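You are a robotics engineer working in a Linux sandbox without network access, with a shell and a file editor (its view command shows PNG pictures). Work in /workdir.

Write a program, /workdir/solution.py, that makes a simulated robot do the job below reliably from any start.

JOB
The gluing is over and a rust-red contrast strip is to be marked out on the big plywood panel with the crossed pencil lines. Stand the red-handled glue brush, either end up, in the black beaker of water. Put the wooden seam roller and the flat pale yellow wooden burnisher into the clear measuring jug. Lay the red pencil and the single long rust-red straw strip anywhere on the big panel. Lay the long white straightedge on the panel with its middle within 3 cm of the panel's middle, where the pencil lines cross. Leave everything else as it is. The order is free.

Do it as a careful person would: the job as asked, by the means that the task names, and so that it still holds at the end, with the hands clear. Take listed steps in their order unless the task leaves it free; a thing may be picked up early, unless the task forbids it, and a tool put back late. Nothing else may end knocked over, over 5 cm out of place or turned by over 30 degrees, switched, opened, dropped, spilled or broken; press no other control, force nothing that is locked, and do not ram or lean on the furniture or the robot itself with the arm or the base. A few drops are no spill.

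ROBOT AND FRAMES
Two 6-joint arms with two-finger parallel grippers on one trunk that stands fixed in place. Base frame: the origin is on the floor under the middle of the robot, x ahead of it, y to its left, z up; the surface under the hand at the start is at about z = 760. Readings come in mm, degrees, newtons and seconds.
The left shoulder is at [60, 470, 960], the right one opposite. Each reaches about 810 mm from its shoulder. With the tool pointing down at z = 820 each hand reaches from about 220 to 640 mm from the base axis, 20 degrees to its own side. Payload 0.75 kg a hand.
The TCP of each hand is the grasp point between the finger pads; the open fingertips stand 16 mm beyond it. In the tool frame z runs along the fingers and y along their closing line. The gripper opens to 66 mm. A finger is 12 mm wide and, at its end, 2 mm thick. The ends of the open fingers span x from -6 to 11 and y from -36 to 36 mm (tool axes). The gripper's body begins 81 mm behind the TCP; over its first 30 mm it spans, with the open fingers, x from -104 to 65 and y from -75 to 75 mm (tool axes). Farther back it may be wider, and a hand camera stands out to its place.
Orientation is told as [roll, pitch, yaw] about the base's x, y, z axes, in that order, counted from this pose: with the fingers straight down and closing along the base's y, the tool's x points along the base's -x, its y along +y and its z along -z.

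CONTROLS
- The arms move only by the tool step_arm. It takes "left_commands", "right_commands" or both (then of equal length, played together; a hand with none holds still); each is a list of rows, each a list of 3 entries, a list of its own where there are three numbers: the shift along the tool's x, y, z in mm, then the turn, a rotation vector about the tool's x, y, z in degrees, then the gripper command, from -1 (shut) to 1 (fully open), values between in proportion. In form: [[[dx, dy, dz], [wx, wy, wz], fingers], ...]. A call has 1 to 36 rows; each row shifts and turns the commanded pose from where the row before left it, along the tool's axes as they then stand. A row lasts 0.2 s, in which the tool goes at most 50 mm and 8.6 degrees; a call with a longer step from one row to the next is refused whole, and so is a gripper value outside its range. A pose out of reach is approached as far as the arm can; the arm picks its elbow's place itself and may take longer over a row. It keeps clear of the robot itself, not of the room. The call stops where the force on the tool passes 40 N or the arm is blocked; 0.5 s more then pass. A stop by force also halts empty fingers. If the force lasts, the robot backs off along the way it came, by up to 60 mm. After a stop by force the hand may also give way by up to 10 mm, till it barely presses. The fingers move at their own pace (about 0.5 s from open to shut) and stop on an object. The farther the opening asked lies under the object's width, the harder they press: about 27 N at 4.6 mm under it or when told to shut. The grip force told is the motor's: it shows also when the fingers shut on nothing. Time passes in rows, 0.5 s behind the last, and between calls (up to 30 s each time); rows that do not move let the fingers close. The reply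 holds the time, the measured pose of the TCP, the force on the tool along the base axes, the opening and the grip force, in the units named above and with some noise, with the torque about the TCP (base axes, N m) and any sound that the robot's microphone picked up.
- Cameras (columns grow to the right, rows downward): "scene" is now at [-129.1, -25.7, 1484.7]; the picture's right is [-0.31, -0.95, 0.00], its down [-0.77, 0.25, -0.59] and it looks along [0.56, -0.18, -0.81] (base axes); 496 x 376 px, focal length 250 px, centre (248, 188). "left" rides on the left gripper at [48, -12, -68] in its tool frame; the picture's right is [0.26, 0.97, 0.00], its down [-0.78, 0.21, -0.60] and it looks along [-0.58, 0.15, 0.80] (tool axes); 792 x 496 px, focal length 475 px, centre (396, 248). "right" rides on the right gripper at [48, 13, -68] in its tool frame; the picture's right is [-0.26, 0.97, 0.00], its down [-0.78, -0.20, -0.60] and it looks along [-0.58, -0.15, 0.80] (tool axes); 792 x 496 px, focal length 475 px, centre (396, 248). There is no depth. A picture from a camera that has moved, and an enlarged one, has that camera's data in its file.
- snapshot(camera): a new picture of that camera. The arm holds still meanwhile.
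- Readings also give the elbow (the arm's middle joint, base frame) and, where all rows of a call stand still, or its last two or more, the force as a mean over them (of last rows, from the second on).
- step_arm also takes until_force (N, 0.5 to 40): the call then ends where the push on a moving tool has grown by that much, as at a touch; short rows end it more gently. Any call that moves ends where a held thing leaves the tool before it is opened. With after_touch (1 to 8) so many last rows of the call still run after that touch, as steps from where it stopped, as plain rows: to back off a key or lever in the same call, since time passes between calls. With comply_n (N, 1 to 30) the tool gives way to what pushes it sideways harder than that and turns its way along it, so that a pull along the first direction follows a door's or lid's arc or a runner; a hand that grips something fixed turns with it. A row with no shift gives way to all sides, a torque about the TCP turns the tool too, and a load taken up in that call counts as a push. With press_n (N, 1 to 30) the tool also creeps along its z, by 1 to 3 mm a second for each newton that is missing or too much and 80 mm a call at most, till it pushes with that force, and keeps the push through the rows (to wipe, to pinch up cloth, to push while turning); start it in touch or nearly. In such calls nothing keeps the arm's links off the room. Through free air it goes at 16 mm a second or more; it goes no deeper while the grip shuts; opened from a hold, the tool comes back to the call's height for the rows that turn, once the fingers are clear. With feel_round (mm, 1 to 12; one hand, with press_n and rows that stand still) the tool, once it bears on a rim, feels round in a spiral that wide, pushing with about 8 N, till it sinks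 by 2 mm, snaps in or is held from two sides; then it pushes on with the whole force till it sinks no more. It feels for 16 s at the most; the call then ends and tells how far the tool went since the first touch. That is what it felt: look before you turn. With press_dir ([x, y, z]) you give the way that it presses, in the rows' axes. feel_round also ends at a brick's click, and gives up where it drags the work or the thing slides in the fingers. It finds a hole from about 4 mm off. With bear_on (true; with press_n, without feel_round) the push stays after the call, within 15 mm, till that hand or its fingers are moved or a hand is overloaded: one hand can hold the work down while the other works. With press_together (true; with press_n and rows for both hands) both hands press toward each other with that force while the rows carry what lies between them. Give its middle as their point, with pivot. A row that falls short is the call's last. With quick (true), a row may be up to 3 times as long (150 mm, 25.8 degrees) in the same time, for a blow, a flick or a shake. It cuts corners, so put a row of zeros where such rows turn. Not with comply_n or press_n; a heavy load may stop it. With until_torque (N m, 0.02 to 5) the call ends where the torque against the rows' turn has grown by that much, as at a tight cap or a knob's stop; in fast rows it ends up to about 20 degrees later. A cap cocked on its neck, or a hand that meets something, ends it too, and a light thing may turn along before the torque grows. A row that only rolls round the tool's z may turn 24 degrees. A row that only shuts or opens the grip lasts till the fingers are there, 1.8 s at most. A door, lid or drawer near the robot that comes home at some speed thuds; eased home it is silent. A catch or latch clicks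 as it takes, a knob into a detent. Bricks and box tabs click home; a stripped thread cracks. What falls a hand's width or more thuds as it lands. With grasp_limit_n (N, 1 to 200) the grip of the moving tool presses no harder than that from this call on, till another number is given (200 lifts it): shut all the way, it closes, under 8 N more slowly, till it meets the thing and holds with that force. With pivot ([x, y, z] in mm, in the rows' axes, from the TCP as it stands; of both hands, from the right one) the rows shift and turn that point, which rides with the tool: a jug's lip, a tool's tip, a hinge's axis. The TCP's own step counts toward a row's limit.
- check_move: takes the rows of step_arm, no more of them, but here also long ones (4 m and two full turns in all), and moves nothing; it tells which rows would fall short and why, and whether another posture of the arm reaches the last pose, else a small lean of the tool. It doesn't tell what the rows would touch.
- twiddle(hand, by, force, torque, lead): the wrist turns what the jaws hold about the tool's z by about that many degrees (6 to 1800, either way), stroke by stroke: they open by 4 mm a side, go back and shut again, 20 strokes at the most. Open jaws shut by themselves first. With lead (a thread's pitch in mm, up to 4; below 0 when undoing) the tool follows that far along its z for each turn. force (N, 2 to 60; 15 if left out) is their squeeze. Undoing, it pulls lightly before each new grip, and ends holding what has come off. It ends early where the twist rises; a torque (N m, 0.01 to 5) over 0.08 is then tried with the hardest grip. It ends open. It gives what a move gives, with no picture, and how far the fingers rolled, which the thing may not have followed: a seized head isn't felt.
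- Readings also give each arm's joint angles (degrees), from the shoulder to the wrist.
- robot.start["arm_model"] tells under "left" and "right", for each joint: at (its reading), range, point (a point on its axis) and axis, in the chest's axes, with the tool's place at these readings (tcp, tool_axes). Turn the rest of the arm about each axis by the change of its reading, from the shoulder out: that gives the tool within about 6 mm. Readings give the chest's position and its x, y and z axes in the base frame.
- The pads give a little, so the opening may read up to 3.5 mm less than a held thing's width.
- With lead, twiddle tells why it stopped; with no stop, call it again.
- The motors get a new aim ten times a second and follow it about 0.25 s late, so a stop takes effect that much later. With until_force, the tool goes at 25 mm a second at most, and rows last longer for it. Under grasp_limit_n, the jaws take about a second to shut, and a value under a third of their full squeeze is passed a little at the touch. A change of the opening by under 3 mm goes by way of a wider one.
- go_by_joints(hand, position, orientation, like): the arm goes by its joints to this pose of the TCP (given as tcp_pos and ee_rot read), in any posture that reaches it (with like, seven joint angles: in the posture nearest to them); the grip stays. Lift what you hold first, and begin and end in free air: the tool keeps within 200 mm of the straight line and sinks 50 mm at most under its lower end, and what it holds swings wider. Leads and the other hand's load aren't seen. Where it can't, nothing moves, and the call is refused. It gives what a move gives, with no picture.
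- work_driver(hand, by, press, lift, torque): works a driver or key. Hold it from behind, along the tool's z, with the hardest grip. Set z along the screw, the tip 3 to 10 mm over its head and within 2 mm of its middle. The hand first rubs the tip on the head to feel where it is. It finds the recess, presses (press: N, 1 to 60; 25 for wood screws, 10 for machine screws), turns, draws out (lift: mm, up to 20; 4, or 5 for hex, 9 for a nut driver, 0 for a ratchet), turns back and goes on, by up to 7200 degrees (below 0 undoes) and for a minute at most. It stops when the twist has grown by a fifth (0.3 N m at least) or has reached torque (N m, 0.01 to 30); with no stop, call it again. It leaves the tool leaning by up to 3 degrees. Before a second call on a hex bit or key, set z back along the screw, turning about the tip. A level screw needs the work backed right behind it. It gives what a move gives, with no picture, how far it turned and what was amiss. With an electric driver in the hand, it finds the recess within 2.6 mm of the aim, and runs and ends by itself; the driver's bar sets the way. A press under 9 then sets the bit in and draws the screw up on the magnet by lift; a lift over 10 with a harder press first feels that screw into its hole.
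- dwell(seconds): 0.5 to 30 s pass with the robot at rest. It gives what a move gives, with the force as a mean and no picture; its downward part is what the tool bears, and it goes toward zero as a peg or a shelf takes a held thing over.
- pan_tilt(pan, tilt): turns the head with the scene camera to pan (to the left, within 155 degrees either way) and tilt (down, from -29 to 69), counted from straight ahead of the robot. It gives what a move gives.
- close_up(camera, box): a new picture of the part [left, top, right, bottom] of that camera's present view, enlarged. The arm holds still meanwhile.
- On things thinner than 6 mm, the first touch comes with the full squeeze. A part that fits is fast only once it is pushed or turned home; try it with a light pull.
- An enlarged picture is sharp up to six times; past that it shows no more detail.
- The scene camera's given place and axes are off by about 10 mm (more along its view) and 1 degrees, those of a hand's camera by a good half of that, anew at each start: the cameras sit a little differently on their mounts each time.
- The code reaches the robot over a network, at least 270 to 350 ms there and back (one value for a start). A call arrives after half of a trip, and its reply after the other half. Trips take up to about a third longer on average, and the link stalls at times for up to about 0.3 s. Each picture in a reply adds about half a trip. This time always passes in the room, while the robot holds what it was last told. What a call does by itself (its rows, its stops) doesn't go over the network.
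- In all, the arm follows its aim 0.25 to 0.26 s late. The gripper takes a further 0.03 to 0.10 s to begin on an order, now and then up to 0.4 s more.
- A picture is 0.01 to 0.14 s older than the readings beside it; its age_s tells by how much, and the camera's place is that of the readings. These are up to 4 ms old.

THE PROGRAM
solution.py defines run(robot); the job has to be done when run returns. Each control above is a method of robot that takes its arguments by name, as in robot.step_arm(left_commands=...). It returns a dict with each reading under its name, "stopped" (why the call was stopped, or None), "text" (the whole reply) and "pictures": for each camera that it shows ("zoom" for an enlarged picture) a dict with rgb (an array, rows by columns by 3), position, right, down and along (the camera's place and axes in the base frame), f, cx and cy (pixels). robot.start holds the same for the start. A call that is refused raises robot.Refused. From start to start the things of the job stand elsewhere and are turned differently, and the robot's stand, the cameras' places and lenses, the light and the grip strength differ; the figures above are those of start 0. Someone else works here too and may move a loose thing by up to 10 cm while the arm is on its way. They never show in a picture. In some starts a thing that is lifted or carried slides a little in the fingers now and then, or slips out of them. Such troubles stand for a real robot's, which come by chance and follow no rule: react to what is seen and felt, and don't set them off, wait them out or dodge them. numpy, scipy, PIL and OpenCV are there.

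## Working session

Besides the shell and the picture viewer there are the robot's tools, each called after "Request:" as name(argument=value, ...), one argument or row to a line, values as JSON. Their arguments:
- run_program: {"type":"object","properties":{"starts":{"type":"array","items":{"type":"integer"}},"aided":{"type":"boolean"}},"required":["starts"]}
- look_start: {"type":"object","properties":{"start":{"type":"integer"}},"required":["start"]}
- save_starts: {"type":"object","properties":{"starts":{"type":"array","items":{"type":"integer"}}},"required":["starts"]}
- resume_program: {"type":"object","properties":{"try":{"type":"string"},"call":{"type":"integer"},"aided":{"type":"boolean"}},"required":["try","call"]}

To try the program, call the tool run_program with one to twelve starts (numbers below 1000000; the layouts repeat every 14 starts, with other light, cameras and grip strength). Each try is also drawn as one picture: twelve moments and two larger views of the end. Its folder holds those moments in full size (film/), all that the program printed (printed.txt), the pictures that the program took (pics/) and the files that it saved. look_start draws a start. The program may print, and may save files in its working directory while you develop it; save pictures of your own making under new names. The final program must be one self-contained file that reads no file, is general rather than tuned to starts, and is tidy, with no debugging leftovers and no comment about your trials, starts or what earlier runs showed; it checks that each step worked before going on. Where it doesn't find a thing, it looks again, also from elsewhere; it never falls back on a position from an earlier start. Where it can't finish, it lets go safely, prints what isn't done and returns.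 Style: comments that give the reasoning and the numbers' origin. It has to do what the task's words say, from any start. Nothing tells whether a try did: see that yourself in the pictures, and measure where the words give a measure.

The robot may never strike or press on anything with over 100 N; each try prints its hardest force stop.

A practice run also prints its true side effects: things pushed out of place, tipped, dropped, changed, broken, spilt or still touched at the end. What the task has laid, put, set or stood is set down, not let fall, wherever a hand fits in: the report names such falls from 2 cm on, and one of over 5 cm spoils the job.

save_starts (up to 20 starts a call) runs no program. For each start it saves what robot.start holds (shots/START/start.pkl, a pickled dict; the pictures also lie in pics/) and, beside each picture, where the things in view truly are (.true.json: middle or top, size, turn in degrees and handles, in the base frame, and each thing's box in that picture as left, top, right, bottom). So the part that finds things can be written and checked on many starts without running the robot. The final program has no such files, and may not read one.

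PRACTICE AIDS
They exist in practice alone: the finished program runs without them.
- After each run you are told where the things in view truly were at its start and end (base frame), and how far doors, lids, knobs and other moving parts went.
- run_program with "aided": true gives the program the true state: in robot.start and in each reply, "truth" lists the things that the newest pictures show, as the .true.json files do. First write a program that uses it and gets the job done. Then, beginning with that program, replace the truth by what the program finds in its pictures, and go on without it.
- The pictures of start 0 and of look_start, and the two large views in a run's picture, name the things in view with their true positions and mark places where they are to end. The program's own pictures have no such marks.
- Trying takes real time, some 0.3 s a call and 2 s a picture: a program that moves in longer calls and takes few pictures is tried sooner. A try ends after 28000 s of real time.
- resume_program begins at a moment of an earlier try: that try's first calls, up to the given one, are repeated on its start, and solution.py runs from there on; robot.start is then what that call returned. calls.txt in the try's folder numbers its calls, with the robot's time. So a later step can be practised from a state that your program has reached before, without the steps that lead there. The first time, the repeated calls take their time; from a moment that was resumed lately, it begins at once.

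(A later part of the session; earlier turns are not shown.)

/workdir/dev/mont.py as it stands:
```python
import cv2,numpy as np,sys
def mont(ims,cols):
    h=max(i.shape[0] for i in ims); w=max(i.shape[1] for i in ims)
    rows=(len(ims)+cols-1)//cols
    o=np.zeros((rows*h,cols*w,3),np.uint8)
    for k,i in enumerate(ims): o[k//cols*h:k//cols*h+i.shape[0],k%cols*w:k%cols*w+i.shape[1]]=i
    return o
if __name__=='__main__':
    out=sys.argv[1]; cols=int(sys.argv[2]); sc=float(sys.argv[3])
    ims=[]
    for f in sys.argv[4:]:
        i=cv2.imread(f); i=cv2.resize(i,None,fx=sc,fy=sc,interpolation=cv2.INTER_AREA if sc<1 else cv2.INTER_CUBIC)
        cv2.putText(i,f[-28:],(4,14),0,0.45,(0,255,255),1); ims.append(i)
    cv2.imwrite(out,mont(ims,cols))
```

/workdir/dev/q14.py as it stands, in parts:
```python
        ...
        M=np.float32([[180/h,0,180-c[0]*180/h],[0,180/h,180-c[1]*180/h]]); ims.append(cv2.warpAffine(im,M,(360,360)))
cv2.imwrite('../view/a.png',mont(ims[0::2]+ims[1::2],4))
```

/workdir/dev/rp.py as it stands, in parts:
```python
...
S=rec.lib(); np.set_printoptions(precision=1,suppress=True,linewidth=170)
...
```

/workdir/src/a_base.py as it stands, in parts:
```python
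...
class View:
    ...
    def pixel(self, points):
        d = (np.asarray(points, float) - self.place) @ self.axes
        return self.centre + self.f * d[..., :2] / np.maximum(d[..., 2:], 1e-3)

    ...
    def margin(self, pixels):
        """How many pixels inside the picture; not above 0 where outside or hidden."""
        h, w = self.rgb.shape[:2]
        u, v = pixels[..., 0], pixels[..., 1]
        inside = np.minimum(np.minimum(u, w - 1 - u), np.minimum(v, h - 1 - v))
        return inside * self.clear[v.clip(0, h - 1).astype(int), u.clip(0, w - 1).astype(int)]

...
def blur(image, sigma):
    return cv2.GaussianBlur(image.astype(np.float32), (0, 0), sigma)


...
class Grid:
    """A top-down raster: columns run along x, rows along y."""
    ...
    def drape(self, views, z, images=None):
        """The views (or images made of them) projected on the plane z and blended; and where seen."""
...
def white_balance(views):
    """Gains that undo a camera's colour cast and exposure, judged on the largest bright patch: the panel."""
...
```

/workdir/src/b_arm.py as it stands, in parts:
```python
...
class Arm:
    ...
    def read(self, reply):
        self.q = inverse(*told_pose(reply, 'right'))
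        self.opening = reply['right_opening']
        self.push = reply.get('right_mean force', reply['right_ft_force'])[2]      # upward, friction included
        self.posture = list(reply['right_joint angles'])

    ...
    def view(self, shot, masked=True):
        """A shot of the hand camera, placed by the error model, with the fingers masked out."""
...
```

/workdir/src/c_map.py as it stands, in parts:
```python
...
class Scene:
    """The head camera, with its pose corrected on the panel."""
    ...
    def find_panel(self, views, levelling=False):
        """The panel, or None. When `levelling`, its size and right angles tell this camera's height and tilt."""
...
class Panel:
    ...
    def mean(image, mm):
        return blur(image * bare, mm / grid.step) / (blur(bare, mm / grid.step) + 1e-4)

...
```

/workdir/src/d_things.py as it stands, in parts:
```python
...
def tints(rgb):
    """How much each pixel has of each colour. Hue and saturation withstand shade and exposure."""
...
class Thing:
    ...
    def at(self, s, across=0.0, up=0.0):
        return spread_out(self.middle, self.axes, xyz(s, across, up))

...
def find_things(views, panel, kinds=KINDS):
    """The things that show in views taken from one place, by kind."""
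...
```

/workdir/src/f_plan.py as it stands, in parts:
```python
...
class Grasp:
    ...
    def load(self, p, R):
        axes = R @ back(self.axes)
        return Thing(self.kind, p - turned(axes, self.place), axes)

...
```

```bash
cd /workdir; cat dev/rp.py | head -40; cat > dev/surv.py <<'EOF'
"""head surveys of a run that kept no record"""
from rp import *
import json,glob
def pic(f):
    p=json.load(open(f[:-4]+'.json')); p['rgb']=cv2.imread(f)[...,::-1].copy(); return p
def get(d):
    d=glob.glob('/workdir/runs/'+d+'*')[0] if not d.startswith('/') else d
    calls=[l.split() for l in open(d+'/calls.txt') if l[:1].isdigit() or l.strip()[:1].isdigit()]
    F={int(os.path.basename(f)[:3]):f for f in sorted(glob.glob(d+'/pics/*.png')) if not os.path.basename(f).startswith('000')}
    ks=sorted(F); zs=[k for k in ks if 'zoom' in F[k]]
    sc=S.Scene.__new__(S.Scene); sc.rise,sc.tilt,sc.gains=0.,np.eye(3),1.0; sc.whole=pic(F[ks[0]])
    sc.gains=S.white_balance([sc.view(pic(F[k])) for k in zs[:6]])
    panel=sc.find_panel([sc.view(pic(F[k])) for k in zs[6:12]],True)
    boxes=[json.load(open(F[k][:-4]+'.json')) for k in zs]
    key=lambda j:(round(j['cx'],1),round(j['cy'],1),round(j['f']))
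    surveys=[]
    i=12
    while i+6<=len(zs):
        if all(abs(boxes[i+j]['cx']-boxes[6+j]['cx'])<150 and abs(boxes[i+j]['cy']-boxes[6+j]['cy'])<150 for j in range(6)): surveys.append(zs[i:i+6]); i+=6
        else: i+=1
    return sc,panel,F,surveys,lambda s:[sc.view(pic(F[k])) for k in s]
EOF
cd dev; cat > t128.py <<'EOF'
from surv import *
import sys
sc,panel,F,surveys,V=get(sys.argv[1])
print(sc.gains,panel.middle,panel.angle,[s[0] for s in surveys])
for s in surveys:
    views=V(s); T=S.find_things(views,panel)
    print(s[0],[(k.name.split()[-1][:6],t.middle[:2].round().astype(int).tolist(),round(float(t.yaw)),round(float(t.score),2)) for k,t in T.items()])
EOF
python t128.py 030_start128; cat ../runs/030_start128/printed.txt
```

```text
"""replay a run with the current source up to the end of the record (or call n); returns job"""
import sys,os; sys.path.insert(0,'/workdir/dev')
import rec,numpy as np,cv2,pickle
from mont import mont
from vis import show
S=rec.lib(); np.set_printoptions(precision=1,suppress=True,linewidth=170)
def base(d):
    """job after calibration, cached"""
    f=d+'/job.pkl'; r=rec.Replay(d)
    if os.path.exists(f):
        job,n=pickle.load(open(f,'rb')); r.n=n
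    else:
        job=S.Job(r); job.arm.robot=job.scene.robot=None; pickle.dump((job,r.n),open(f,'wb'))
    job.arm.robot=job.scene.robot=r
    return job,r
def shot(job,r,i):
    """hand view of call i"""
    pic=rec.unpack(r.log[i][2])['pictures']['right']; told=S.View(pic); arm=job.arm
    R=told.axes@arm.mount[1].T; q=S.inverse(told.place-R@arm.mount[0],R)
    op=next(r.log[j][2]['right_opening'] for j in range(i,-1,-1) if 'right_opening' in r.log[j][2])
    v=arm.view((pic,q,op)); v.q=q; v.opening=op; return v
def zoom(job,r,i): return job.scene.view(rec.unpack(r.log[i][2])['pictures']['zoom'])
def draw(v,*sets):
    im=np.ascontiguousarray(v.rgb[...,::-1]); cols=[(0,255,0),(255,0,255),(255,255,0),(0,255,255)]
    for k,P in enumerate(sets):
        for u in v.pixel(np.reshape(P,(-1,3))).clip(-999,9999): cv2.circle(im,tuple(np.rint(u).astype(int)),2 if im.shape[1]>600 else 1,cols[k%4],-1)
    return im
def truth(r,i,name): return next((t for t in r.log[i][2].get('truth',[]) if name in t['name']),None)
[1.  1.  1.1] [ 594.5 -204.7] 44.42071676537663 [48, 81, 112, 152, 181, 205, 251, 287, 312, 325, 349, 373, 404]
48 [('burnis', [427, -242], 179, 0.9), ('straig', [476, -151], 180, 0.88), ('pencil', [491, -516], -178, 0.88), ('straw', [491, -534], 178, 0.84), ('brush', [520, -301], -1, 0.83), ('roller', [580, -205], 180, 0.76)]
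81 [('burnis', [427, -241], 179, 0.91), ('pencil', [491, -516], -178, 0.88), ('straig', [481, -151], -1, 0.85), ('straw', [491, -534], 178, 0.84), ('brush', [520, -301], -1, 0.83), ('roller', [534, -213], -12, 0.69)]
112 [('burnis', [427, -241], 179, 0.9), ('pencil', [491, -516], -178, 0.88), ('straig', [481, -151], -1, 0.85), ('straw', [491, -534], 178, 0.84), ('brush', [520, -301], -1, 0.83), ('roller', [624, -238], 1, 0.73)]
152 [('burnis', [427, -241], 179, 0.9), ('pencil', [491, -516], -178, 0.88), ('straig', [472, -151], 180, 0.86), ('straw', [491, -534], 178, 0.84), ('brush', [520, -301], -1, 0.83)]
181 [('pencil', [491, -516], -178, 0.88), ('straig', [472, -150], 0, 0.86), ('burnis', [631, -235], -178, 0.86), ('straw', [491, -534], -2, 0.84), ('brush', [520, -301], -1, 0.83)]
205 [('pencil', [491, -516], -178, 0.88), ('straig', [472, -150], 180, 0.86), ('burnis', [629, -234], -179, 0.86), ('straw', [491, -534], 178, 0.84), ('brush', [520, -301], -1, 0.83)]
251 [('pencil', [491, -516], -178, 0.88), ('straig', [474, -150], 0, 0.87), ('straw', [491, -534], -2, 0.84), ('brush', [520, -301], -1, 0.83)]
287 [('pencil', [491, -516], -178, 0.88), ('straig', [382, -150], 180, 0.87), ('straw', [491, -534], 178, 0.84)]
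312 [('pencil', [491, -516], -178, 0.88), ('straig', [753, -205], 179, 0.86), ('straw', [491, -534], -2, 0.84)]
325 [('pencil', [491, -516], -178, 0.88), ('straig', [753, -205], 179, 0.86), ('straw', [491, -534], -2, 0.84)]
349 [('pencil', [491, -516], -178, 0.87), ('straw', [491, -534], -2, 0.84), ('straig', [586, -212], -130, 0.7)]
373 [('straw', [491, -534], 178, 0.83), ('pencil', [593, -336], -132, 0.8), ('straig', [586, -212], -130, 0.7)]
404 [('pencil', [593, -336], -132, 0.8), ('straig', [586, -212], 50, 0.7), ('straw', [529, -165], 45, 0.59)]
Looking again: the burnisher slipped out
Looking again: the straightedge is not where it was seen
All six things are in their places.
```

```bash
cd /workdir/dev; cat > t128b.py <<'EOF'
from surv import *
import sys
sc,panel,F,surveys,V=get(sys.argv[1])
out=[]
for i in map(int,sys.argv[2:]):
    views=V(surveys[i]); g=S.Grid((200,-450),(1000,50),1.3)
    rgb=g.drape(views,769)[0]; w=S.tints(rgb)['white']
    f=lambda a:np.ascontiguousarray(a[::-1])
    out.append(np.hstack([f(rgb[...,::-1]).astype(np.uint8),f(np.repeat(w[...,None]*255,3,2)).astype(np.uint8)]))
    for p in ((500,-150),(450,-150),(600,-150),(600,-250),(586,-212),(700,-205),(520,-290),(650,-135)): print(p,g.read(S.blur(rgb,1.5),np.array(p)).round(),end='; ')
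    print()
cv2.imwrite('../view/a.png',np.vstack(out))
EOF
python t128b.py 030_start128 0 7 8 10
```

```text
(500, -150) [236. 225. 235.]; (450, -150) [222. 210. 221.]; (600, -150) [241. 230. 240.]; (600, -250) [237. 199. 180.]; (586, -212) [223. 171. 118.]; (700, -205) [241. 206. 191.]; (520, -290) [229. 187. 166.]; (650, -135) [237. 221. 226.]; 
(500, -150) [235. 223. 234.]; (450, -150) [219. 206. 217.]; (600, -150) [239. 229. 238.]; (600, -250) [239. 200. 182.]; (586, -212) [237. 194. 162.]; (700, -205) [240. 204. 189.]; (520, -290) [237. 196. 176.]; (650, -135) [235. 219. 225.]; 
(500, -150) [239. 202. 184.]; (450, -150) [40. 32. 28.]; (600, -150) [239. 201. 183.]; (600, -250) [237. 199. 180.]; (586, -212) [237. 225. 235.]; (700, -205) [231. 218. 229.]; (520, -290) [236. 196. 176.]; (650, -135) [239. 201. 181.]; 
(500, -150) [239. 201. 184.]; (450, -150) [40. 31. 27.]; (600, -150) [233. 195. 175.]; (600, -250) [237. 199. 181.]; (586, -212) [237. 225. 235.]; (700, -205) [240. 204. 188.]; (520, -290) [236. 225. 235.]; (650, -135) [239. 228. 238.]; 
```

View /workdir/view/a.png

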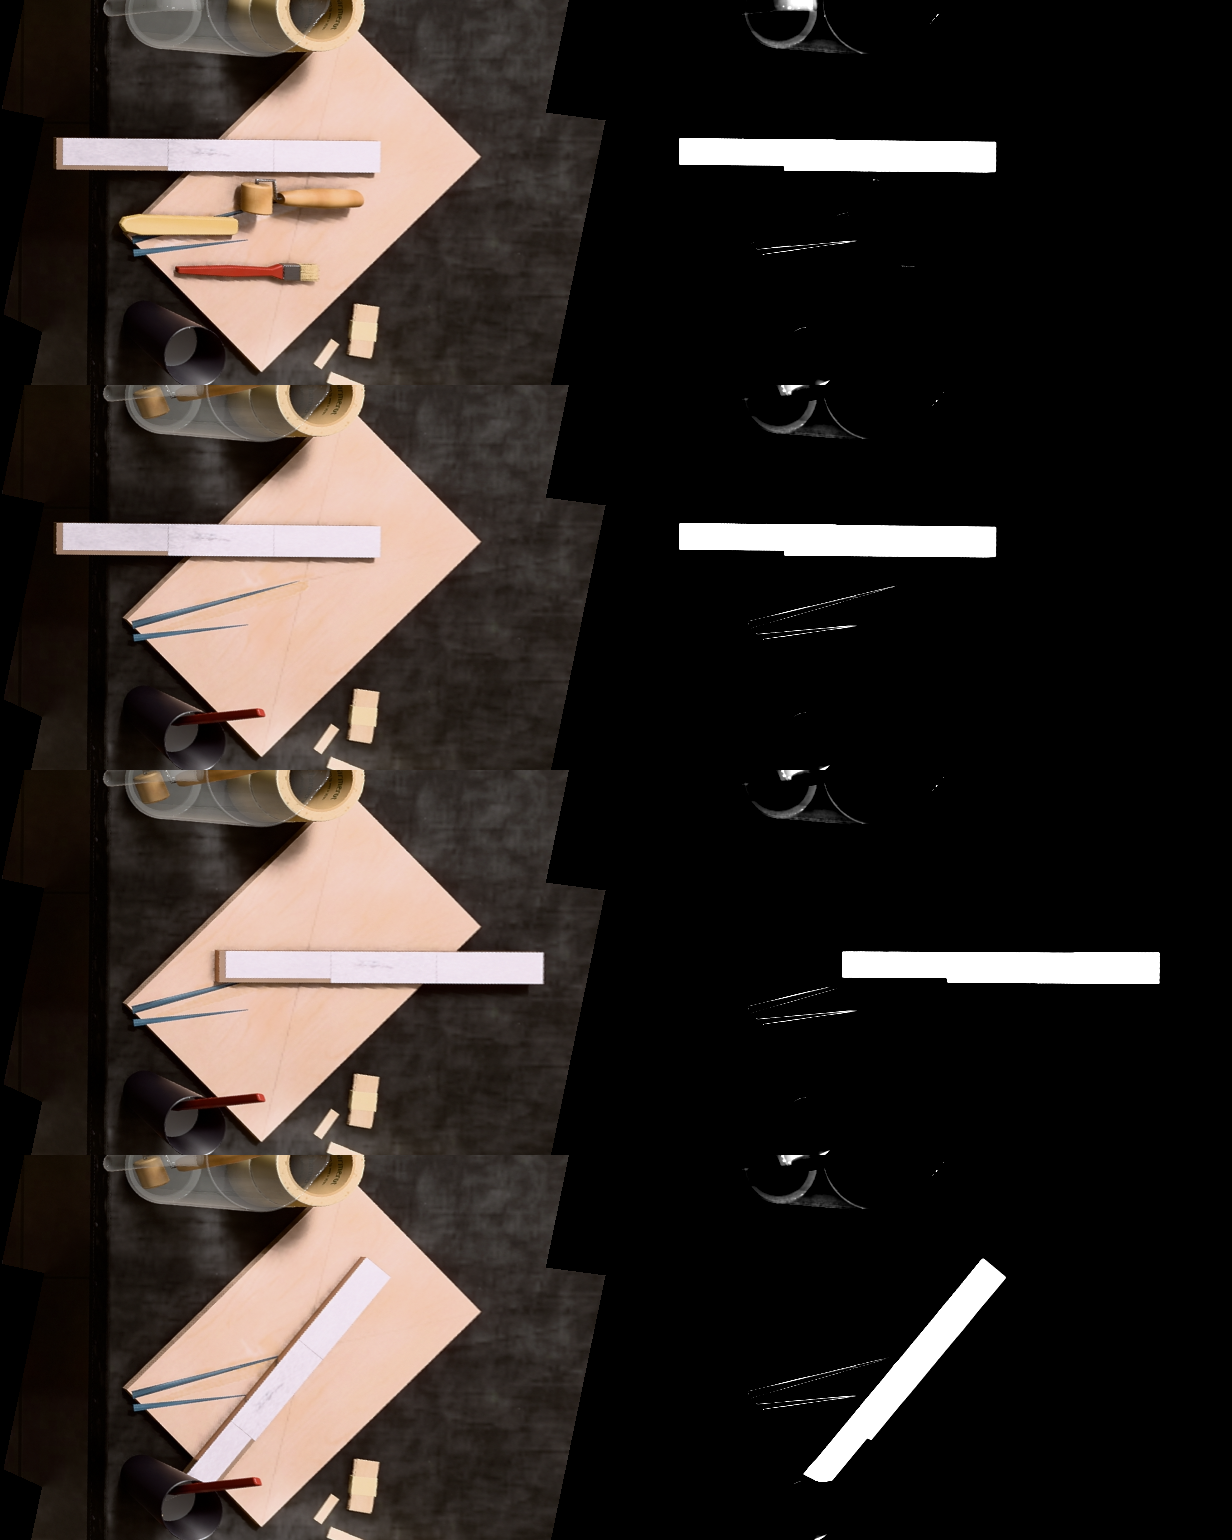

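```bash
cd /workdir/dev; cat > t128c.py <<'EOF'
from surv import *
import sys
sc,panel,F,surveys,V=get(sys.argv[1])
old=S.refine
def refine(thing,views,panel,**k):
    r=old(thing,views,panel,**k)
    tint,probes=next(iter(thing.kind.probes.items()))
    pts=thing.at(probes[:,0],probes[:,1]); seen=np.array([v.margin(v.pixel(pts))>4 for v in views])
    print(thing.middle.round(),round(float(thing.yaw)),'->',r.middle.round(),round(float(r.yaw)),round(float(r.score),2),'seen',seen.sum(1),seen.any(0).mean().round(2))
    return r
S.refine=refine
for i in map(int,sys.argv[2:]):
    print('survey',surveys[i][0]); S.find_things(V(surveys[i]),panel,[S.STRAIGHTEDGE])
EOF
python t128c.py 030_start128 7 8 10
```

```text
survey 287
[ 486. -152.  773.] 179 -> [ 481. -151.  773.] 179 0.85 seen [  0 208  45   0 116  23] 1.0
[ 481. -151.  773.] 179 -> [ 481. -151.  773.] 179 0.85 seen [  0 211  44   0 112  23] 1.0
[ 486. -152.  773.] -1 -> [ 481. -151.  773.] -1 0.85 seen [  0 208  45   0 116  23] 1.0
[ 481. -151.  773.] -1 -> [ 481. -151.  773.] -1 0.85 seen [  0 211  44   0 112  23] 1.0
[ 296. -134.  769.] -6 -> [ 339. -149.  770.] 0 0.82 seen [  0 152  49   0   0   0] 0.59
[ 339. -149.  770.] 0 -> [ 382. -150.  771.] 0 0.87 seen [  0 179  50   0  32   0] 0.7
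[ 296. -134.  769.] 174 -> [ 339. -149.  770.] 180 0.82 seen [  0 152  49   0   0   0] 0.59
[ 339. -149.  770.] 180 -> [ 382. -150.  771.] 180 0.87 seen [  0 179  50   0  32   0] 0.7
[ 673. -170.  773.] -6 -> [ 481. -150.  773.] -1 0.84 seen [  0 100  29   0 224  38] 1.0
[ 481. -150.  773.] -1 -> [ 481. -151.  773.] -1 0.85 seen [  0 211  45   0 112  23] 1.0
[ 673. -170.  773.] 174 -> [ 481. -150.  773.] 179 0.84 seen [  0 100  29   0 224  38] 1.0
[ 481. -150.  773.] 179 -> [ 481. -151.  773.] 179 0.85 seen [  0 211  45   0 112  23] 1.0
[ 670. -138.  773.] -175 -> [ 481. -151.  773.] 180 0.85 seen [  0 105  32   0 220 140] 1.0
[ 481. -151.  773.] 180 -> [ 481. -151.  773.] 179 0.85 seen [  0 211  44   0 112  23] 1.0
[ 670. -138.  773.] 5 -> [ 481. -151.  773.] 0 0.85 seen [  0 105  32   0 220 140] 1.0
[ 481. -151.  773.] 0 -> [ 481. -151.  773.] -1 0.85 seen [  0 211  44   0 112  23] 1.0
survey 312
[ 859. -207.  771.] 180 -> [ 808. -206.  772.] 179 0.88 seen [  0   0   0   0 187   1] 0.73
[ 808. -206.  772.] 179 -> [ 753. -205.  773.] 179 0.86 seen [  0  16   0   0 217   1] 0.85
[ 859. -207.  771.] 0 -> [ 808. -206.  772.] -1 0.88 seen [  0   0   0   0 187   1] 0.73
[ 808. -206.  772.] -1 -> [ 753. -205.  773.] -1 0.86 seen [  0  16   0   0 217   1] 0.85
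[ 584. -206.  773.] 179 -> [ 691. -205.  773.] 180 0.84 seen [  0 145   0   0 179   0] 1.0
[ 691. -205.  773.] 180 -> [ 691. -205.  773.] 180 0.85 seen [  0  85   0   0 238   1] 1.0
[ 584. -206.  773.] -1 -> [ 691. -205.  773.] 0 0.84 seen [  0 145   0   0 179   0] 1.0
[ 691. -205.  773.] 0 -> [ 691. -205.  773.] 0 0.85 seen [  0  85   0   0 238   1] 1.0
[ 510. -189.  773.] -6 -> [ 691. -206.  773.] -3 0.56 seen [  0 189   0   0 136   0] 1.0
[ 691. -206.  773.] -3 -> [ 691. -205.  773.] 0 0.85 seen [  0  85   0   0 239   0] 1.0
[ 510. -189.  773.] 174 -> [ 691. -206.  773.] 177 0.56 seen [  0 189   0   0 136   0] 1.0
[ 691. -206.  773.] 177 -> [ 691. -205.  773.] 180 0.85 seen [  0  85   0   0 239   0] 1.0
[ 650. -222.  773.] -175 -> [ 691. -206.  773.] -180 0.8 seen [  0 107   0   0 220   0] 1.0
[ 691. -206.  773.] -180 -> [ 691. -205.  773.] 180 0.85 seen [  0  85   0   0 239   2] 1.0
[ 650. -222.  773.] 5 -> [ 691. -206.  773.] 0 0.8 seen [  0 107   0   0 220   0] 1.0
[ 691. -206.  773.] 0 -> [ 691. -205.  773.] 0 0.85 seen [  0  85   0   0 239   2] 1.0
survey 349
[ 592. -214.  773.] 50 -> [ 586. -212.  773.] 50 0.7 seen [ 19 153   0   1 216  72] 1.0
[ 586. -212.  773.] 50 -> [ 586. -212.  773.] 50 0.7 seen [ 19 161   0   0 210  74] 1.0
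[ 592. -214.  773.] -130 -> [ 586. -212.  773.] -130 0.7 seen [ 19 153   0   1 216  72] 1.0
[ 586. -212.  773.] -130 -> [ 586. -212.  773.] -130 0.7 seen [ 19 161   0   0 210  74] 1.0
[ 463. -345.  773.] 45 -> [ 550. -253.  773.] 48 0.52 seen [119 191   0   0 123   0] 1.0
[ 550. -253.  773.] 48 -> [ 552. -254.  773.] 50 0.7 seen [ 47 189   0   0 198  40] 1.0
[ 463. -345.  773.] -135 -> [ 550. -253.  773.] -132 0.52 seen [119 191   0   0 123   0] 1.0
[ 550. -253.  773.] -132 -> [ 552. -254.  773.] -130 0.7 seen [ 47 189   0   0 198  40] 1.0
[ 662. -104.  773.] 57 -> [ 585. -212.  773.] 50 0.68 seen [  0  88   0   0 152 152] 1.0
[ 585. -212.  773.] 50 -> [ 586. -212.  773.] 50 0.7 seen [ 19 162   0   0 210  74] 1.0
[ 662. -104.  773.] -123 -> [ 585. -212.  773.] -130 0.68 seen [  0  88   0   0 152 152] 1.0
[ 585. -212.  773.] -130 -> [ 586. -212.  773.] -130 0.7 seen [ 19 162   0   0 210  74] 1.0
[ 690. -122.  773.] 44 -> [ 585. -211.  773.] 49 0.59 seen [  0  72   0   0 165 145] 1.0
[ 585. -211.  773.] 49 -> [ 586. -212.  773.] 50 0.7 seen [ 18 161   0   0 205  73] 1.0
[ 690. -122.  773.] -136 -> [ 585. -211.  773.] -131 0.59 seen [  0  72   0   0 165 145] 1.0
[ 585. -211.  773.] -131 -> [ 586. -212.  773.] -130 0.7 seen [ 18 161   0   0 205  73] 1.0
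```

```bash
cd /workdir/dev; python t128.py 030_start132; cat ../runs/030_start132/printed.txt; cat > t132.py <<'EOF'
from surv import *
import sys
sc,panel,F,surveys,V=get(sys.argv[1])
print([k for k in F if 'right' in F[k]])
views=V(surveys[int(sys.argv[2])]); cv2.imwrite('../view/a.png',np.hstack([cv2.resize(v.rgb[...,::-1],None,fx=1.5,fy=1.5) for v in (views[2],views[5])]))
EOF
python t132.py 030_start132 -1
```

```text
[1.  0.9 0.9] [ 538.9 -253.7] 44.150328958298196 [47, 80, 104, 165, 219, 260, 302, 347]
47 [('pencil', [470, -575], 164, 0.88), ('burnis', [382, -225], 138, 0.87), ('straig', [554, -124], 179, 0.85), ('straw', [434, -582], -2, 0.84), ('brush', [450, -322], -173, 0.82), ('roller', [525, -254], 180, 0.75)]
80 [('pencil', [470, -575], 164, 0.88), ('burnis', [381, -225], 138, 0.87), ('straig', [554, -124], 179, 0.85), ('straw', [434, -582], 178, 0.84), ('brush', [450, -322], -173, 0.82), ('roller', [546, -250], -38, 0.66)]
104 [('pencil', [470, -575], 164, 0.88), ('burnis', [382, -225], 138, 0.87), ('straw', [434, -582], 178, 0.84), ('brush', [450, -322], -173, 0.82), ('straig', [554, -124], -1, 0.81)]
165 [('pencil', [470, -575], 164, 0.88), ('straw', [434, -582], -2, 0.84), ('brush', [449, -322], -173, 0.82), ('straig', [554, -124], 179, 0.81), ('burnis', [428, -12], 19, 0.52)]
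219 [('pencil', [470, -575], 164, 0.88), ('straw', [434, -582], -2, 0.84), ('straig', [554, -124], -1, 0.81), ('burnis', [429, -12], 19, 0.53)]
260 [('pencil', [470, -575], 164, 0.88), ('straig', [544, -254], 179, 0.87), ('straw', [434, -582], 178, 0.83), ('burnis', [428, -12], 19, 0.55)]
302 [('straw', [437, -574], -7, 0.94), ('pencil', [548, -189], 179, 0.87), ('straig', [544, -254], -1, 0.87), ('burnis', [428, -12], 19, 0.55)]
347 [('pencil', [548, -189], 179, 0.87), ('straig', [544, -254], 179, 0.87), ('burnis', [428, -12], 19, 0.55)]
Looking again: the seam roller slipped out
Not done: seam roller
[19, 22, 24, 27, 29, 32, 34, 37, 39, 42, 44, 58, 65, 70, 90, 97, 114, 117, 121, 124, 128, 134, 141, 148, 162, 174, 177, 180, 184, 187, 192, 198, 204, 216, 227, 231, 234, 237, 240, 245, 268, 271, 275, 278, 281, 287, 310, 313, 317, 320, 323, 329, 355, 358, 362, 365, 368]
```

View /workdir/view/a.png

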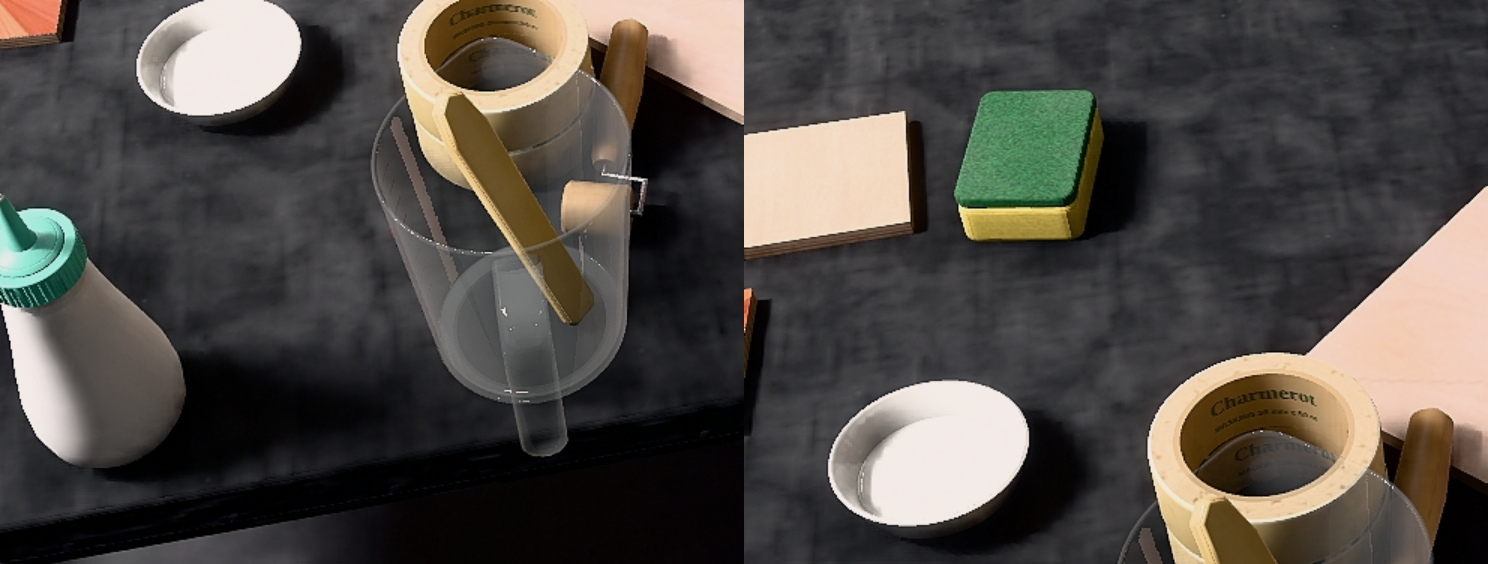

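```bash
cd /workdir; cat src/e_space.py src/f_plan.py
```

```text
# ---------------------------------------------------------------- what is in the way

def foreground(view, panel):
    """Pixels that show neither the bare dark bench nor bare plywood."""
    r, g, b = blur(view.rgb, 0.8).transpose(2, 0, 1)
    top = np.maximum(r, b)
    inset = panel.inset(along_ray(view.place, view.ray(np.stack(np.indices(r.shape)[::-1], -1)), PANEL))
    bench = (inset < 8) & ((top < 45) | (top < 125) & (np.abs(r - b) < 0.25 * top + 8))
    plywood = (inset > -12) & (r - b > 0.05 * r) & (g - b < 0.135 * (r + 60)) & (r - g < 0.3 * r + 10)
    return ~(bench | plywood)


def find_clutter(views, hand_views, panel, things, vessels):
    """Points on everything else that stands or lies on the bench.

    Such things fill all the space that the pictures leave them: a place is free once any
    camera sees bare bench or plywood through it.
    """
    masks = []
    for view in views:
        mask = foreground(view, panel).astype(np.uint8)
        for thing in things:
            for piece in thing.pieces():
                cv2.fillConvexPoly(mask, view.outline(piece), 0)
                cv2.polylines(mask, [view.outline(piece)], True, 0, 11)
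        masks.append(mask)
    judges = list(zip(views, masks)) + [(view, foreground(view, panel).astype(np.uint8)) for view in hand_views]
    grid = Grid((BENCH_EDGE + 30, BENCH_LOW[1]), BENCH_HIGH, 3)
    floor = panel.floor(grid.xy)
    taken = grid.drape(views, floor, masks)[0][..., 0] > 0.5
    for vessel in vessels:
        taken &= length(grid.xy - vessel.xy) > vessel.radii[1] + 8
    taken = ndimage.binary_opening(taken, np.ones((2, 1))) | ndimage.binary_opening(taken, np.ones((1, 2)))
    solid = [taken]
    generous = [(view, grow(mask, 1)) for view, mask in judges]
    for height in np.arange(7, 260, 6):
        taken = taken.copy()
        points = at_height(grid.xy[taken], floor[taken] + height)
        stays = np.ones(len(points), bool)
        for view, mask in generous:
            pixels = view.pixel(points)
            seen = view.margin(pixels) > 2
            stays[seen] &= mask[tuple(np.rint(pixels[seen]).astype(int).T[::-1])]
        taken[taken] = stays
        solid.append(taken)
    solid = np.array(solid)
    solid[0] &= grow(solid[1], 1) | (panel.inset(grid.xy) > 3)      # on the bench, mere glare has no height
    posts = []
    blobs, count = ndimage.label(grow(solid[7], 5))
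    for blob in range(1, count + 1):
        cells = (blobs == blob) & solid[7]
        post = fit_post(grid.xy[cells].mean(0), judges) if cells.sum() > 60 else None
        if post is not None:
            xy, radius, top = post
            # What the hull has behind it, as the scene camera sees it, was only its shadow.
            away = unit(bearing(xy - views[0].place[:2]))
            behind = np.clip((grid.xy - xy) @ away, 0, top - TABLE + 10)
            solid &= length(grid.xy - xy - behind[..., None] * away) > radius + 15
            rings = [(z, radius) for z in np.arange(top, TABLE, -9)] + [(top, radius * k) for k in (0.2, 0.5, 0.8)]
            posts += [at_height(xy + r * unit(np.arange(0, 360, 9)), z) for z, r in rings]
    level, row, column = np.nonzero(solid & ~ndimage.binary_erosion(solid))
    return np.concatenate(posts + [thin_out(at_height(grid.xy[row, column], floor[row, column] + 1 + 6 * level), 7)])


def fit_post(xy, judges):
    """Middle, radius and top of an upright round thing such as a stack of tape, if one fits the masks."""
    # Its contour: the far half of its top, its two sides, and the near half of its foot.
    angles = np.r_[np.linspace(-80, 80, 12), [-95] * 5, [95] * 5, np.linspace(110, 250, 8)]
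    heights = np.r_[[1] * 12, np.tile(np.linspace(0.1, 0.9, 5), 2), [0] * 8]
    judges = [(view, blur(mask, 2)) for view, mask in judges if length(view.place[:2] - xy) > 110]

    def match(x):
        total, weight = 0.0, 20.0
        for view, mask in judges:
            out = unit(bearing(x[:, :2] - view.place[:2])[:, None] + angles)
            inner, outer = (view.pixel(at_height(x[:, None, :2] + (x[:, 2, None, None] + step) * out,
                                                 TABLE + heights * x[:, 3:])) for step in (-4, 4))
            seen = np.minimum(view.margin(inner), view.margin(outer)) > 2
            total += ((sample(mask, inner) - sample(mask, outer)) * seen).sum(1)
            weight += seen.sum(1)
        return total / weight

    x = search(match, np.r_[xy - 45, 25, 40], np.r_[xy + 25, 65, 180], count=1000, restarts=2)
    taller = np.array([np.r_[x[:3], height] for height in range(40, 200, 2)])
    x = climb(match, taller[np.argmax(match(taller))], [2, 2, 1, 3], 5, 100)
    return (x[:2], x[2], TABLE + x[3]) if match(x[None])[0] > 0.4 else None


# The robot keeps its hand from its own stand's front edge (x, z) and from the arm's foot; found with check_move.
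STAND_EDGE, FOOT_RADIUS = (152.0, 876.0), 122.0
FAR = 40.0                     # more room than this makes no difference


class Space:
    """Tells how much room, in mm, batches of poses leave to a cloud of obstacle points."""

    def __init__(self, arm, panel, points):
        self.arm, self.panel, self.points = arm, panel, points

    def around(self, place, radius):
        """The same space, with only what is near; this makes searches quick."""
        return Space(self.arm, self.panel, self.points[length(self.points[:, :2] - place[:2]) < radius])

    def seen_from(self, p, R):
        return back(R).astype(np.float32) @ (self.points.T - p[..., None]).astype(np.float32)

    def hand_room(self, p, R, inner, outer):
        """For the hand with its fingers anywhere between two openings; the tips may touch the floor."""
        x, y, z = np.moveaxis(self.seen_from(p, R), -2, 0)
        inner, outer = np.float32(inner)[..., None] / 2, np.float32(outer)[..., None] / 2
        flare = np.clip((TIP - z) / 71, 0, 1)      # to 44 wide and 33 thick, 71 above the tip
        room = np.maximum.reduce([np.abs(x - 2.5 * (1 - flare)) - 6.5 - 15.5 * flare, inner - np.abs(y),
                                  np.abs(y) - outer - 3 - 30 * flare, z - TIP, -81 - z])
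        for low, high in HAND_BOXES.tolist():
            room = np.minimum(room, np.maximum.reduce([np.abs(v - (a + b) / 2) - (b - a) / 2
                                                       for v, a, b in zip((x, y, z), low, high)]))
        corners = spread_out(p, R, HAND_CORNERS)
        return np.minimum(room.min(-1, initial=FAR), (corners[..., 2] - self.panel.floor(corners)).min(-1) - 4)

    def arm_room(self, q):
        """For the joints (a degree counting as 3 mm), from the robot's body, and for the forearm, 38 in radius."""
        corners = spread_out(*forward(q)[:2], HAND_CORNERS)
        body = np.minimum((corners[..., ::2] - STAND_EDGE).max(-1),
                          length(corners[..., :2] - SHOULDER[:2]) - FOOT_RADIUS)
        # A stretched arm is stopped by its own friction now and then, so that is the last choice.
        bent = np.interp(q[..., 2], [LOWEST[2], STRETCHED - 9, STRETCHED, STRETCHED + 43], [3, 4.5, 10, FAR])
        room = np.minimum.reduce([3 * leeway(q) + 6, bent, body.min(-1) - self.arm.caution])
        elbow, wrist = forward(q + self.arm.errors[:6])[2:]
        tall = self.points[self.points[:, 2] > TABLE + 70][::3] - self.arm.errors[12:15]
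        for share in (0, 0.15, 0.3, 0.5):
            place = wrist + share * (elbow - wrist)
            room = np.minimum(room, length(tall - place[..., None, :]).min(-1, initial=99) - 42)
        return np.minimum(room, FAR)

    def thing_room(self, thing, flat=False):
        """For a thing; with `flat`, as seen from above."""
        s, across, up = np.moveaxis(self.seen_from(thing.middle, thing.axes), -2, 0)
        kind = thing.kind
        room = np.maximum(np.abs(s) - kind.half, np.abs(across - kind.spine_at(s)) - kind.half_width(s))
        return (room if flat else np.maximum(room, np.abs(up) - kind.thickness / 2)).min(-1, initial=FAR)

    def route(self, goal, grasp=None):
        """Joint stations from where the arm is to `goal`, as direct as leaves room."""
        arm = self.arm
        start = arm.q

        def room_at(q):
            p, R = arm.true_pose(q)
            room = np.minimum(self.hand_room(p, R, 0, arm.opening), self.arm_room(q) + 10)
            lows = spread_out(p, R, fingertips(arm.opening))
            if grasp:
                load = grasp.load(p - grasp.kind.droop * UP, R)
                room, lows = np.minimum(room, self.thing_room(load)), np.concatenate([lows, load.hull()], -2)
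            return np.minimum(room, lows[..., 2].min(-1) - PANEL)

        def raised(q, rise, draw):
            p, R = arm.true_pose(q)
            return arm.joints(p + rise * UP + draw * at_height(unit(bearing(SHOULDER - p)), 0), R)

        choices = [[]]
        for rise in (50, 100, 160, 230):
            for draw in (0, rise / 2):
                first, middle, last = (raised(q, rise, draw) for q in (start, (start + goal) / 2, goal))
                choices += [[middle], [first], [last], [first, last], [first, middle, last]]
        needed = min(25, room_at(np.array([start, goal])).min() - 3)
        best = (-np.inf, None)
        for vias in choices:
            stations = [start] + vias + [goal]
            path = np.array([q for a, b in zip(stations, stations[1:]) for q in arm.swing_path(a, b, 15)])
            room = room_at(path).min()
            if room >= needed:
                return stations[1:]
            best = max(best, (room, stations[1:]), key=lambda pair: pair[0])
        if best[0] < 5:
            raise Setback('there is no free way for the arm')
        return best[1]

# ---------------------------------------------------------------- plans

SLACK = 6.0                    # between each open finger and the thing, on the way down
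LET_GO = 4.0                   # and when letting go
HOVER = 45.0                   # height above a grasp or a laying place from which the hand comes straight down
ENOUGH, LEAST = 10.0, 3.0      # room that plans strive for, and the least they accept (the hand is true to 2 mm)


class Grasp:
    """The tool's place and axes in the frame of the thing that it holds."""

    def __init__(self, kind, place, axes, width):
        self.kind, self.place, self.axes, self.width = kind, place, axes, width
        self.opening = np.minimum(width + 2 * SLACK, FULL_OPENING)

    def tool(self, thing):
        return thing.middle + turned(thing.axes, self.place), thing.axes @ self.axes

    def load(self, p, R):
        axes = R @ back(self.axes)
        return Thing(self.kind, p - turned(axes, self.place), axes)

    def tips_above_floor(self, thing, panel, opening):
        tips = spread_out(*self.tool(thing), np.concatenate([fingertips(self.width), fingertips(opening)], -2))
        return (tips[..., 2] - np.where(panel.inset(tips) > -4, PANEL, TABLE)).min(-1)

    def room(self, space, thing, opening, rise=HOVER):
        """For hand and arm at this grasp of the thing, and on the way straight up from it."""
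        p, R = self.tool(thing)
        rooms = [space.hand_room(p + z * UP, R, self.width, opening) for z in (0, 20)]
        rooms += [space.arm_room(space.arm.joints(p + z * UP, R)) for z in (0, rise)]
        return np.minimum.reduce(rooms)


def find_grasp(grasp, p, R, views):
    """The grasp as the views show it now: between the flat pads a thing can slide and swing."""
    before = grasp.load(p, R)
    likeness = Likeness(grasp.kind, views, p)
    pads = p + R @ [2.5, 0, TIP - 4]

    def build(x):
        along, up, aside, swing = x.T
        swung = R @ rot('y', swing) @ R.T
        slid = before.middle + turned(before.axes, xyz(along, aside, up))
        return Thing(grasp.kind, pads + turned(swung, slid - pads), swung @ before.axes)

    def score(x):
        # A change has to earn its place: one of the sizes here costs 4 % of a perfect match.
        return likeness(build(x)) - 0.04 * length(x / [8, 4, 2, 6])

    tops = np.array([climb(score, np.zeros(4), [4, 2, 1, 3]), search(score, [-40, -8, -2, -80], [40, 8, 2, 80])])
    best = tops[np.argmax(score(tops))]
    now = build(best)
    note('held', best, likeness(build(np.array([best, 0 * best]))))
    return Grasp(grasp.kind, (p - now.middle) @ now.axes, now.axes.T @ R, grasp.width)


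def grasping(space, thing, s, lean, flip, roll=0.0, anywhere=False):
    """The fingers across a thing at `s`, their tips leaning toward its far end; and the room for that."""
    kind = thing.kind
    width = 2 * np.maximum(kind.half_width(s - 6), kind.half_width(s + 6))
    axes = rot('x', roll) @ pointing(180 * (np.asarray(flip) > 0), lean, 0)
    # The tips go down past its underside as far as the floor lets them, but stay 1.5 mm above
    # that, so as to leave any straw there alone. Only for the straw itself they go right down.
    depth = min(kind.thickness / 2 + 3, 10)
    lower_corner = 6 * np.abs(np.sin(np.radians(lean)))
    higher_finger = width / 2 * np.abs(np.sin(np.radians(roll)))
    grasp = Grasp(kind, xyz(s, 0, lower_corner - higher_finger - depth) - axes @ [2.5, 0, TIP], axes, width)
    rise = np.maximum(1.5 * (kind is not STRAW) - grasp.tips_above_floor(thing, space.panel, grasp.opening), 0)
    grasp.place = grasp.place + rise[..., None] * UP
    bite = depth - rise + kind.thickness / 2       # how far the tips reach below its top
    # The fingers widen by 12 degrees a side; where they lean over a wider part they would close on that.
    flank = s - np.sign(lean) * (8 + depth * np.tan(np.radians(np.abs(lean) + 12)))
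    room = np.minimum(ENOUGH + 3 * (bite - min(0.75 * kind.thickness, 18) + 2.5),
                      ENOUGH + 4 - 2 * (kind.half_width(flank) - width / 2))
    return grasp, room if anywhere else np.minimum(room, grasp.room(space, thing, grasp.opening))


def merit(*rooms):
    """The tightest spot decides; the others count a little, so that the search can make headway."""
    rooms = np.minimum(np.broadcast_arrays(*rooms), ENOUGH + 4)
    return np.minimum(rooms.min(0), ENOUGH) + 0.2 * rooms.mean(0)


class Plan:
    """How to grasp a thing, where it is to go, and the least room left at either end."""

    def __init__(self, thing, grasp, goal, rooms, vessel=None):
        self.thing, self.grasp, self.goal, self.vessel = thing, grasp, goal, vessel
        self.room = np.minimum.reduce(np.broadcast_arrays(*rooms))


def plan_laying(space, thing, taken, held=None, then=None, anywhere=False):
    """To a place on the panel clear of the points `taken`, or for the straightedge to its middle.

    `held` is a grasp already made; `then` is one that has to be possible afterwards.
    With `anywhere`, the grasp need not be possible where the thing lies now.
    """
    kind, panel = thing.kind, space.panel
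    here, there = space.around(thing.middle, 270), space.around(panel.middle, 330)
    # It had better not lie on the flat straws of the marquetry, but it may.
    z = there.points[:, 2] - PANEL
    flat = Space(space.arm, panel, there.points[z < 16])
    ground = Space(space.arm, panel, np.concatenate([there.points[(z >= 16) & (z < 70)], taken]))
    reach, most_roll = (6, 14) if kind is STRAIGHTEDGE else (170, 0)

    def build(x):
        s, lean, flip, roll, dx, dy, yaw = x.T
        grasp, picking = (held, FAR) if held else grasping(here, thing, s, lean, flip, roll, anywhere)
        goal = Thing(kind, at_height(panel.middle + x[..., 4:6], PANEL + kind.thickness / 2), rot('z', thing.yaw + yaw))
        opening = grasp.width + 2 * LET_GO
        drop = np.maximum(-grasp.tips_above_floor(goal, panel, opening), 0)
        # A laid thing is given more room than the hand, as it may shift when it is let go.
        inset, free = panel.inset(goal.hull()).min(-1), ground.thing_room(goal)
        goal.middle = goal.middle + drop[..., None] * UP
        rooms = [picking, grasp.room(there, goal, opening), 0.7 * free, FAR if kind is STRAIGHTEDGE else 0.7 * inset]
        if then:
            rooms.append(then.room(there, goal, then.opening))
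        # Near the middle and upright is the firmest grasp; a short carry is the safest.
        cost = 0.05 * np.abs(s) + (0.12 if kind is STRAW else 0.03) * np.abs(lean) + 0.1 * np.abs(roll) + 0.1 * drop
        cost += 0.004 * np.abs(yaw) + 0.003 * length(goal.middle - thing.middle)
        cost += 0.02 * (FAR - free) + 0.15 * np.maximum(ENOUGH - flat.thing_room(goal), 0)
        if kind is STRAIGHTEDGE:       # turned, it sweeps over the bench; across the panel, it leaves the straw no room
            cost += 0.1 * np.hypot(dx, dy) + 0.1 * np.abs(yaw) + 0.08 * np.abs(wrap(goal.yaw - panel.angle, 180))
        if kind is STRAW:              # a kink from the pinch can throw its ends aside by some 40 mm
            cost += 0.12 * np.maximum(FAR - inset, 0) + 0.02 * (FAR - free)
        return Plan(thing, grasp, goal, rooms), merit(*rooms) - cost

    x = search(lambda x: build(x)[1], [kind.hold[0], -40, -1, -most_roll, -reach, -reach, -180],
               [kind.hold[1], 40, 1, most_roll, reach, reach, 180], count=6000)
    plan = build(x)[0]
    plan.x = x
    return plan


def plan_standing(space, thing, vessel, held=None, anywhere=False):
    """Into a vessel: down to its floor and leaning close to its wall, so that it has no way to fall."""
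    kind, panel = thing.kind, space.panel
    here, there = space.around(thing.middle, 270), space.around(vessel.xy, 190)
    there = Space(space.arm, panel, there.points[there.points[:, 2] > vessel.floor + 15])
    contents = Space(space.arm, panel, vessel.content_points())

    def build(x):
        s, lean, flip, down, tilt, toward, spin, foot, aside, gap = x.T
        down = np.where(down > 0, 1, -1)
        grasp, picking = (held, FAR) if held else grasping(here, thing, s, lean * down, flip, anywhere=anywhere)
        goal = standing(kind, vessel, down, tilt, toward, spin, foot, aside, gap)
        hull = goal.hull()
        wall = np.where(hull[..., 2] < vessel.rim + 3,
                        vessel.radius(hull[..., 2]) - length(hull[..., :2] - vessel.xy), FAR)
        beside = [contents.thing_room(Thing(kind, goal.middle + z * UP, goal.axes)) for z in (0, 25, 55, 90)]
        # It does no harm if the thing brushes the wall or what is in there; only the hand must not.
        rooms = [picking, wall.min(-1) + 5, np.minimum.reduce(beside) + 5,
                 grasp.room(there, goal, grasp.width + 2 * LET_GO, vessel.rim - vessel.floor + 20)]
        topple = np.where(hull[..., 2] > vessel.rim - 50, wall, FAR).min(-1)
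        cost = 0.3 * gap + 0.1 * topple + 0.03 * np.abs(lean) + 0.015 * np.abs(s)
        if kind is not BURNISHER:      # the brush is steadiest bristles down; wheel up, the roller blocks the jug
            cost += 3 * (down < 0)
        if vessel is BEAKER:       # the hand should not hide it from the head
            cost += np.maximum(unit(toward) @ unit(bearing(vessel.xy)) + 0.3, 0)
        cost += 1.5 * (grasp.axes[..., 0, 0] * down > 0)      # the hand camera should see the lower end
        return Plan(thing, grasp, goal, rooms, vessel), merit(*rooms) - cost

    r = vessel.radii[0]
    x = search(lambda x: build(x)[1], [kind.hold[0], -10, -1, -1, 6, -180, -80, 8 - r, 12 - r, 0],
               [kind.hold[1], 40, 1, 1, 30, 180, 80, 0.6 * r, r - 12, 16], count=6000, restarts=6)
    plan = build(x)[0]
    plan.x = x
    return plan


def plan_view(space, target, earlier=()):
    """A tool pose from which the hand camera sees the target past the fingers, as steeply as it can.

    It keeps about 40 degrees away from the lines of sight of the `earlier` views.
    """
    arm = space.arm

    def build(x):
        heading, lean, toward, sideways = x.T
        R = pointing(heading, lean, toward)
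        ray = turned(R @ arm.mount[1], xyz(sideways, -0.25, 1))       # in the picture's upper, free part
        ray /= length(ray)[..., None]
        p = target - 320 * ray - R @ arm.mount[0]
        room = np.minimum(space.hand_room(p, R, 0, FULL_OPENING) - 20, space.arm_room(arm.joints(p, R)))
        alike = sum(np.maximum(0.7 - length(ray - sight / length(sight)), 0)
                    for sight in (target - view.place for view in earlier))
        return (p, R), np.minimum(room, 15) - 10 * ray[..., 2] - np.abs(sideways) - 20 * alike

    return build(search(lambda x: build(x)[1], [-180, 0, -180, -0.4], [180, 45, 180, 0.4], 1500, 2))[0]
```

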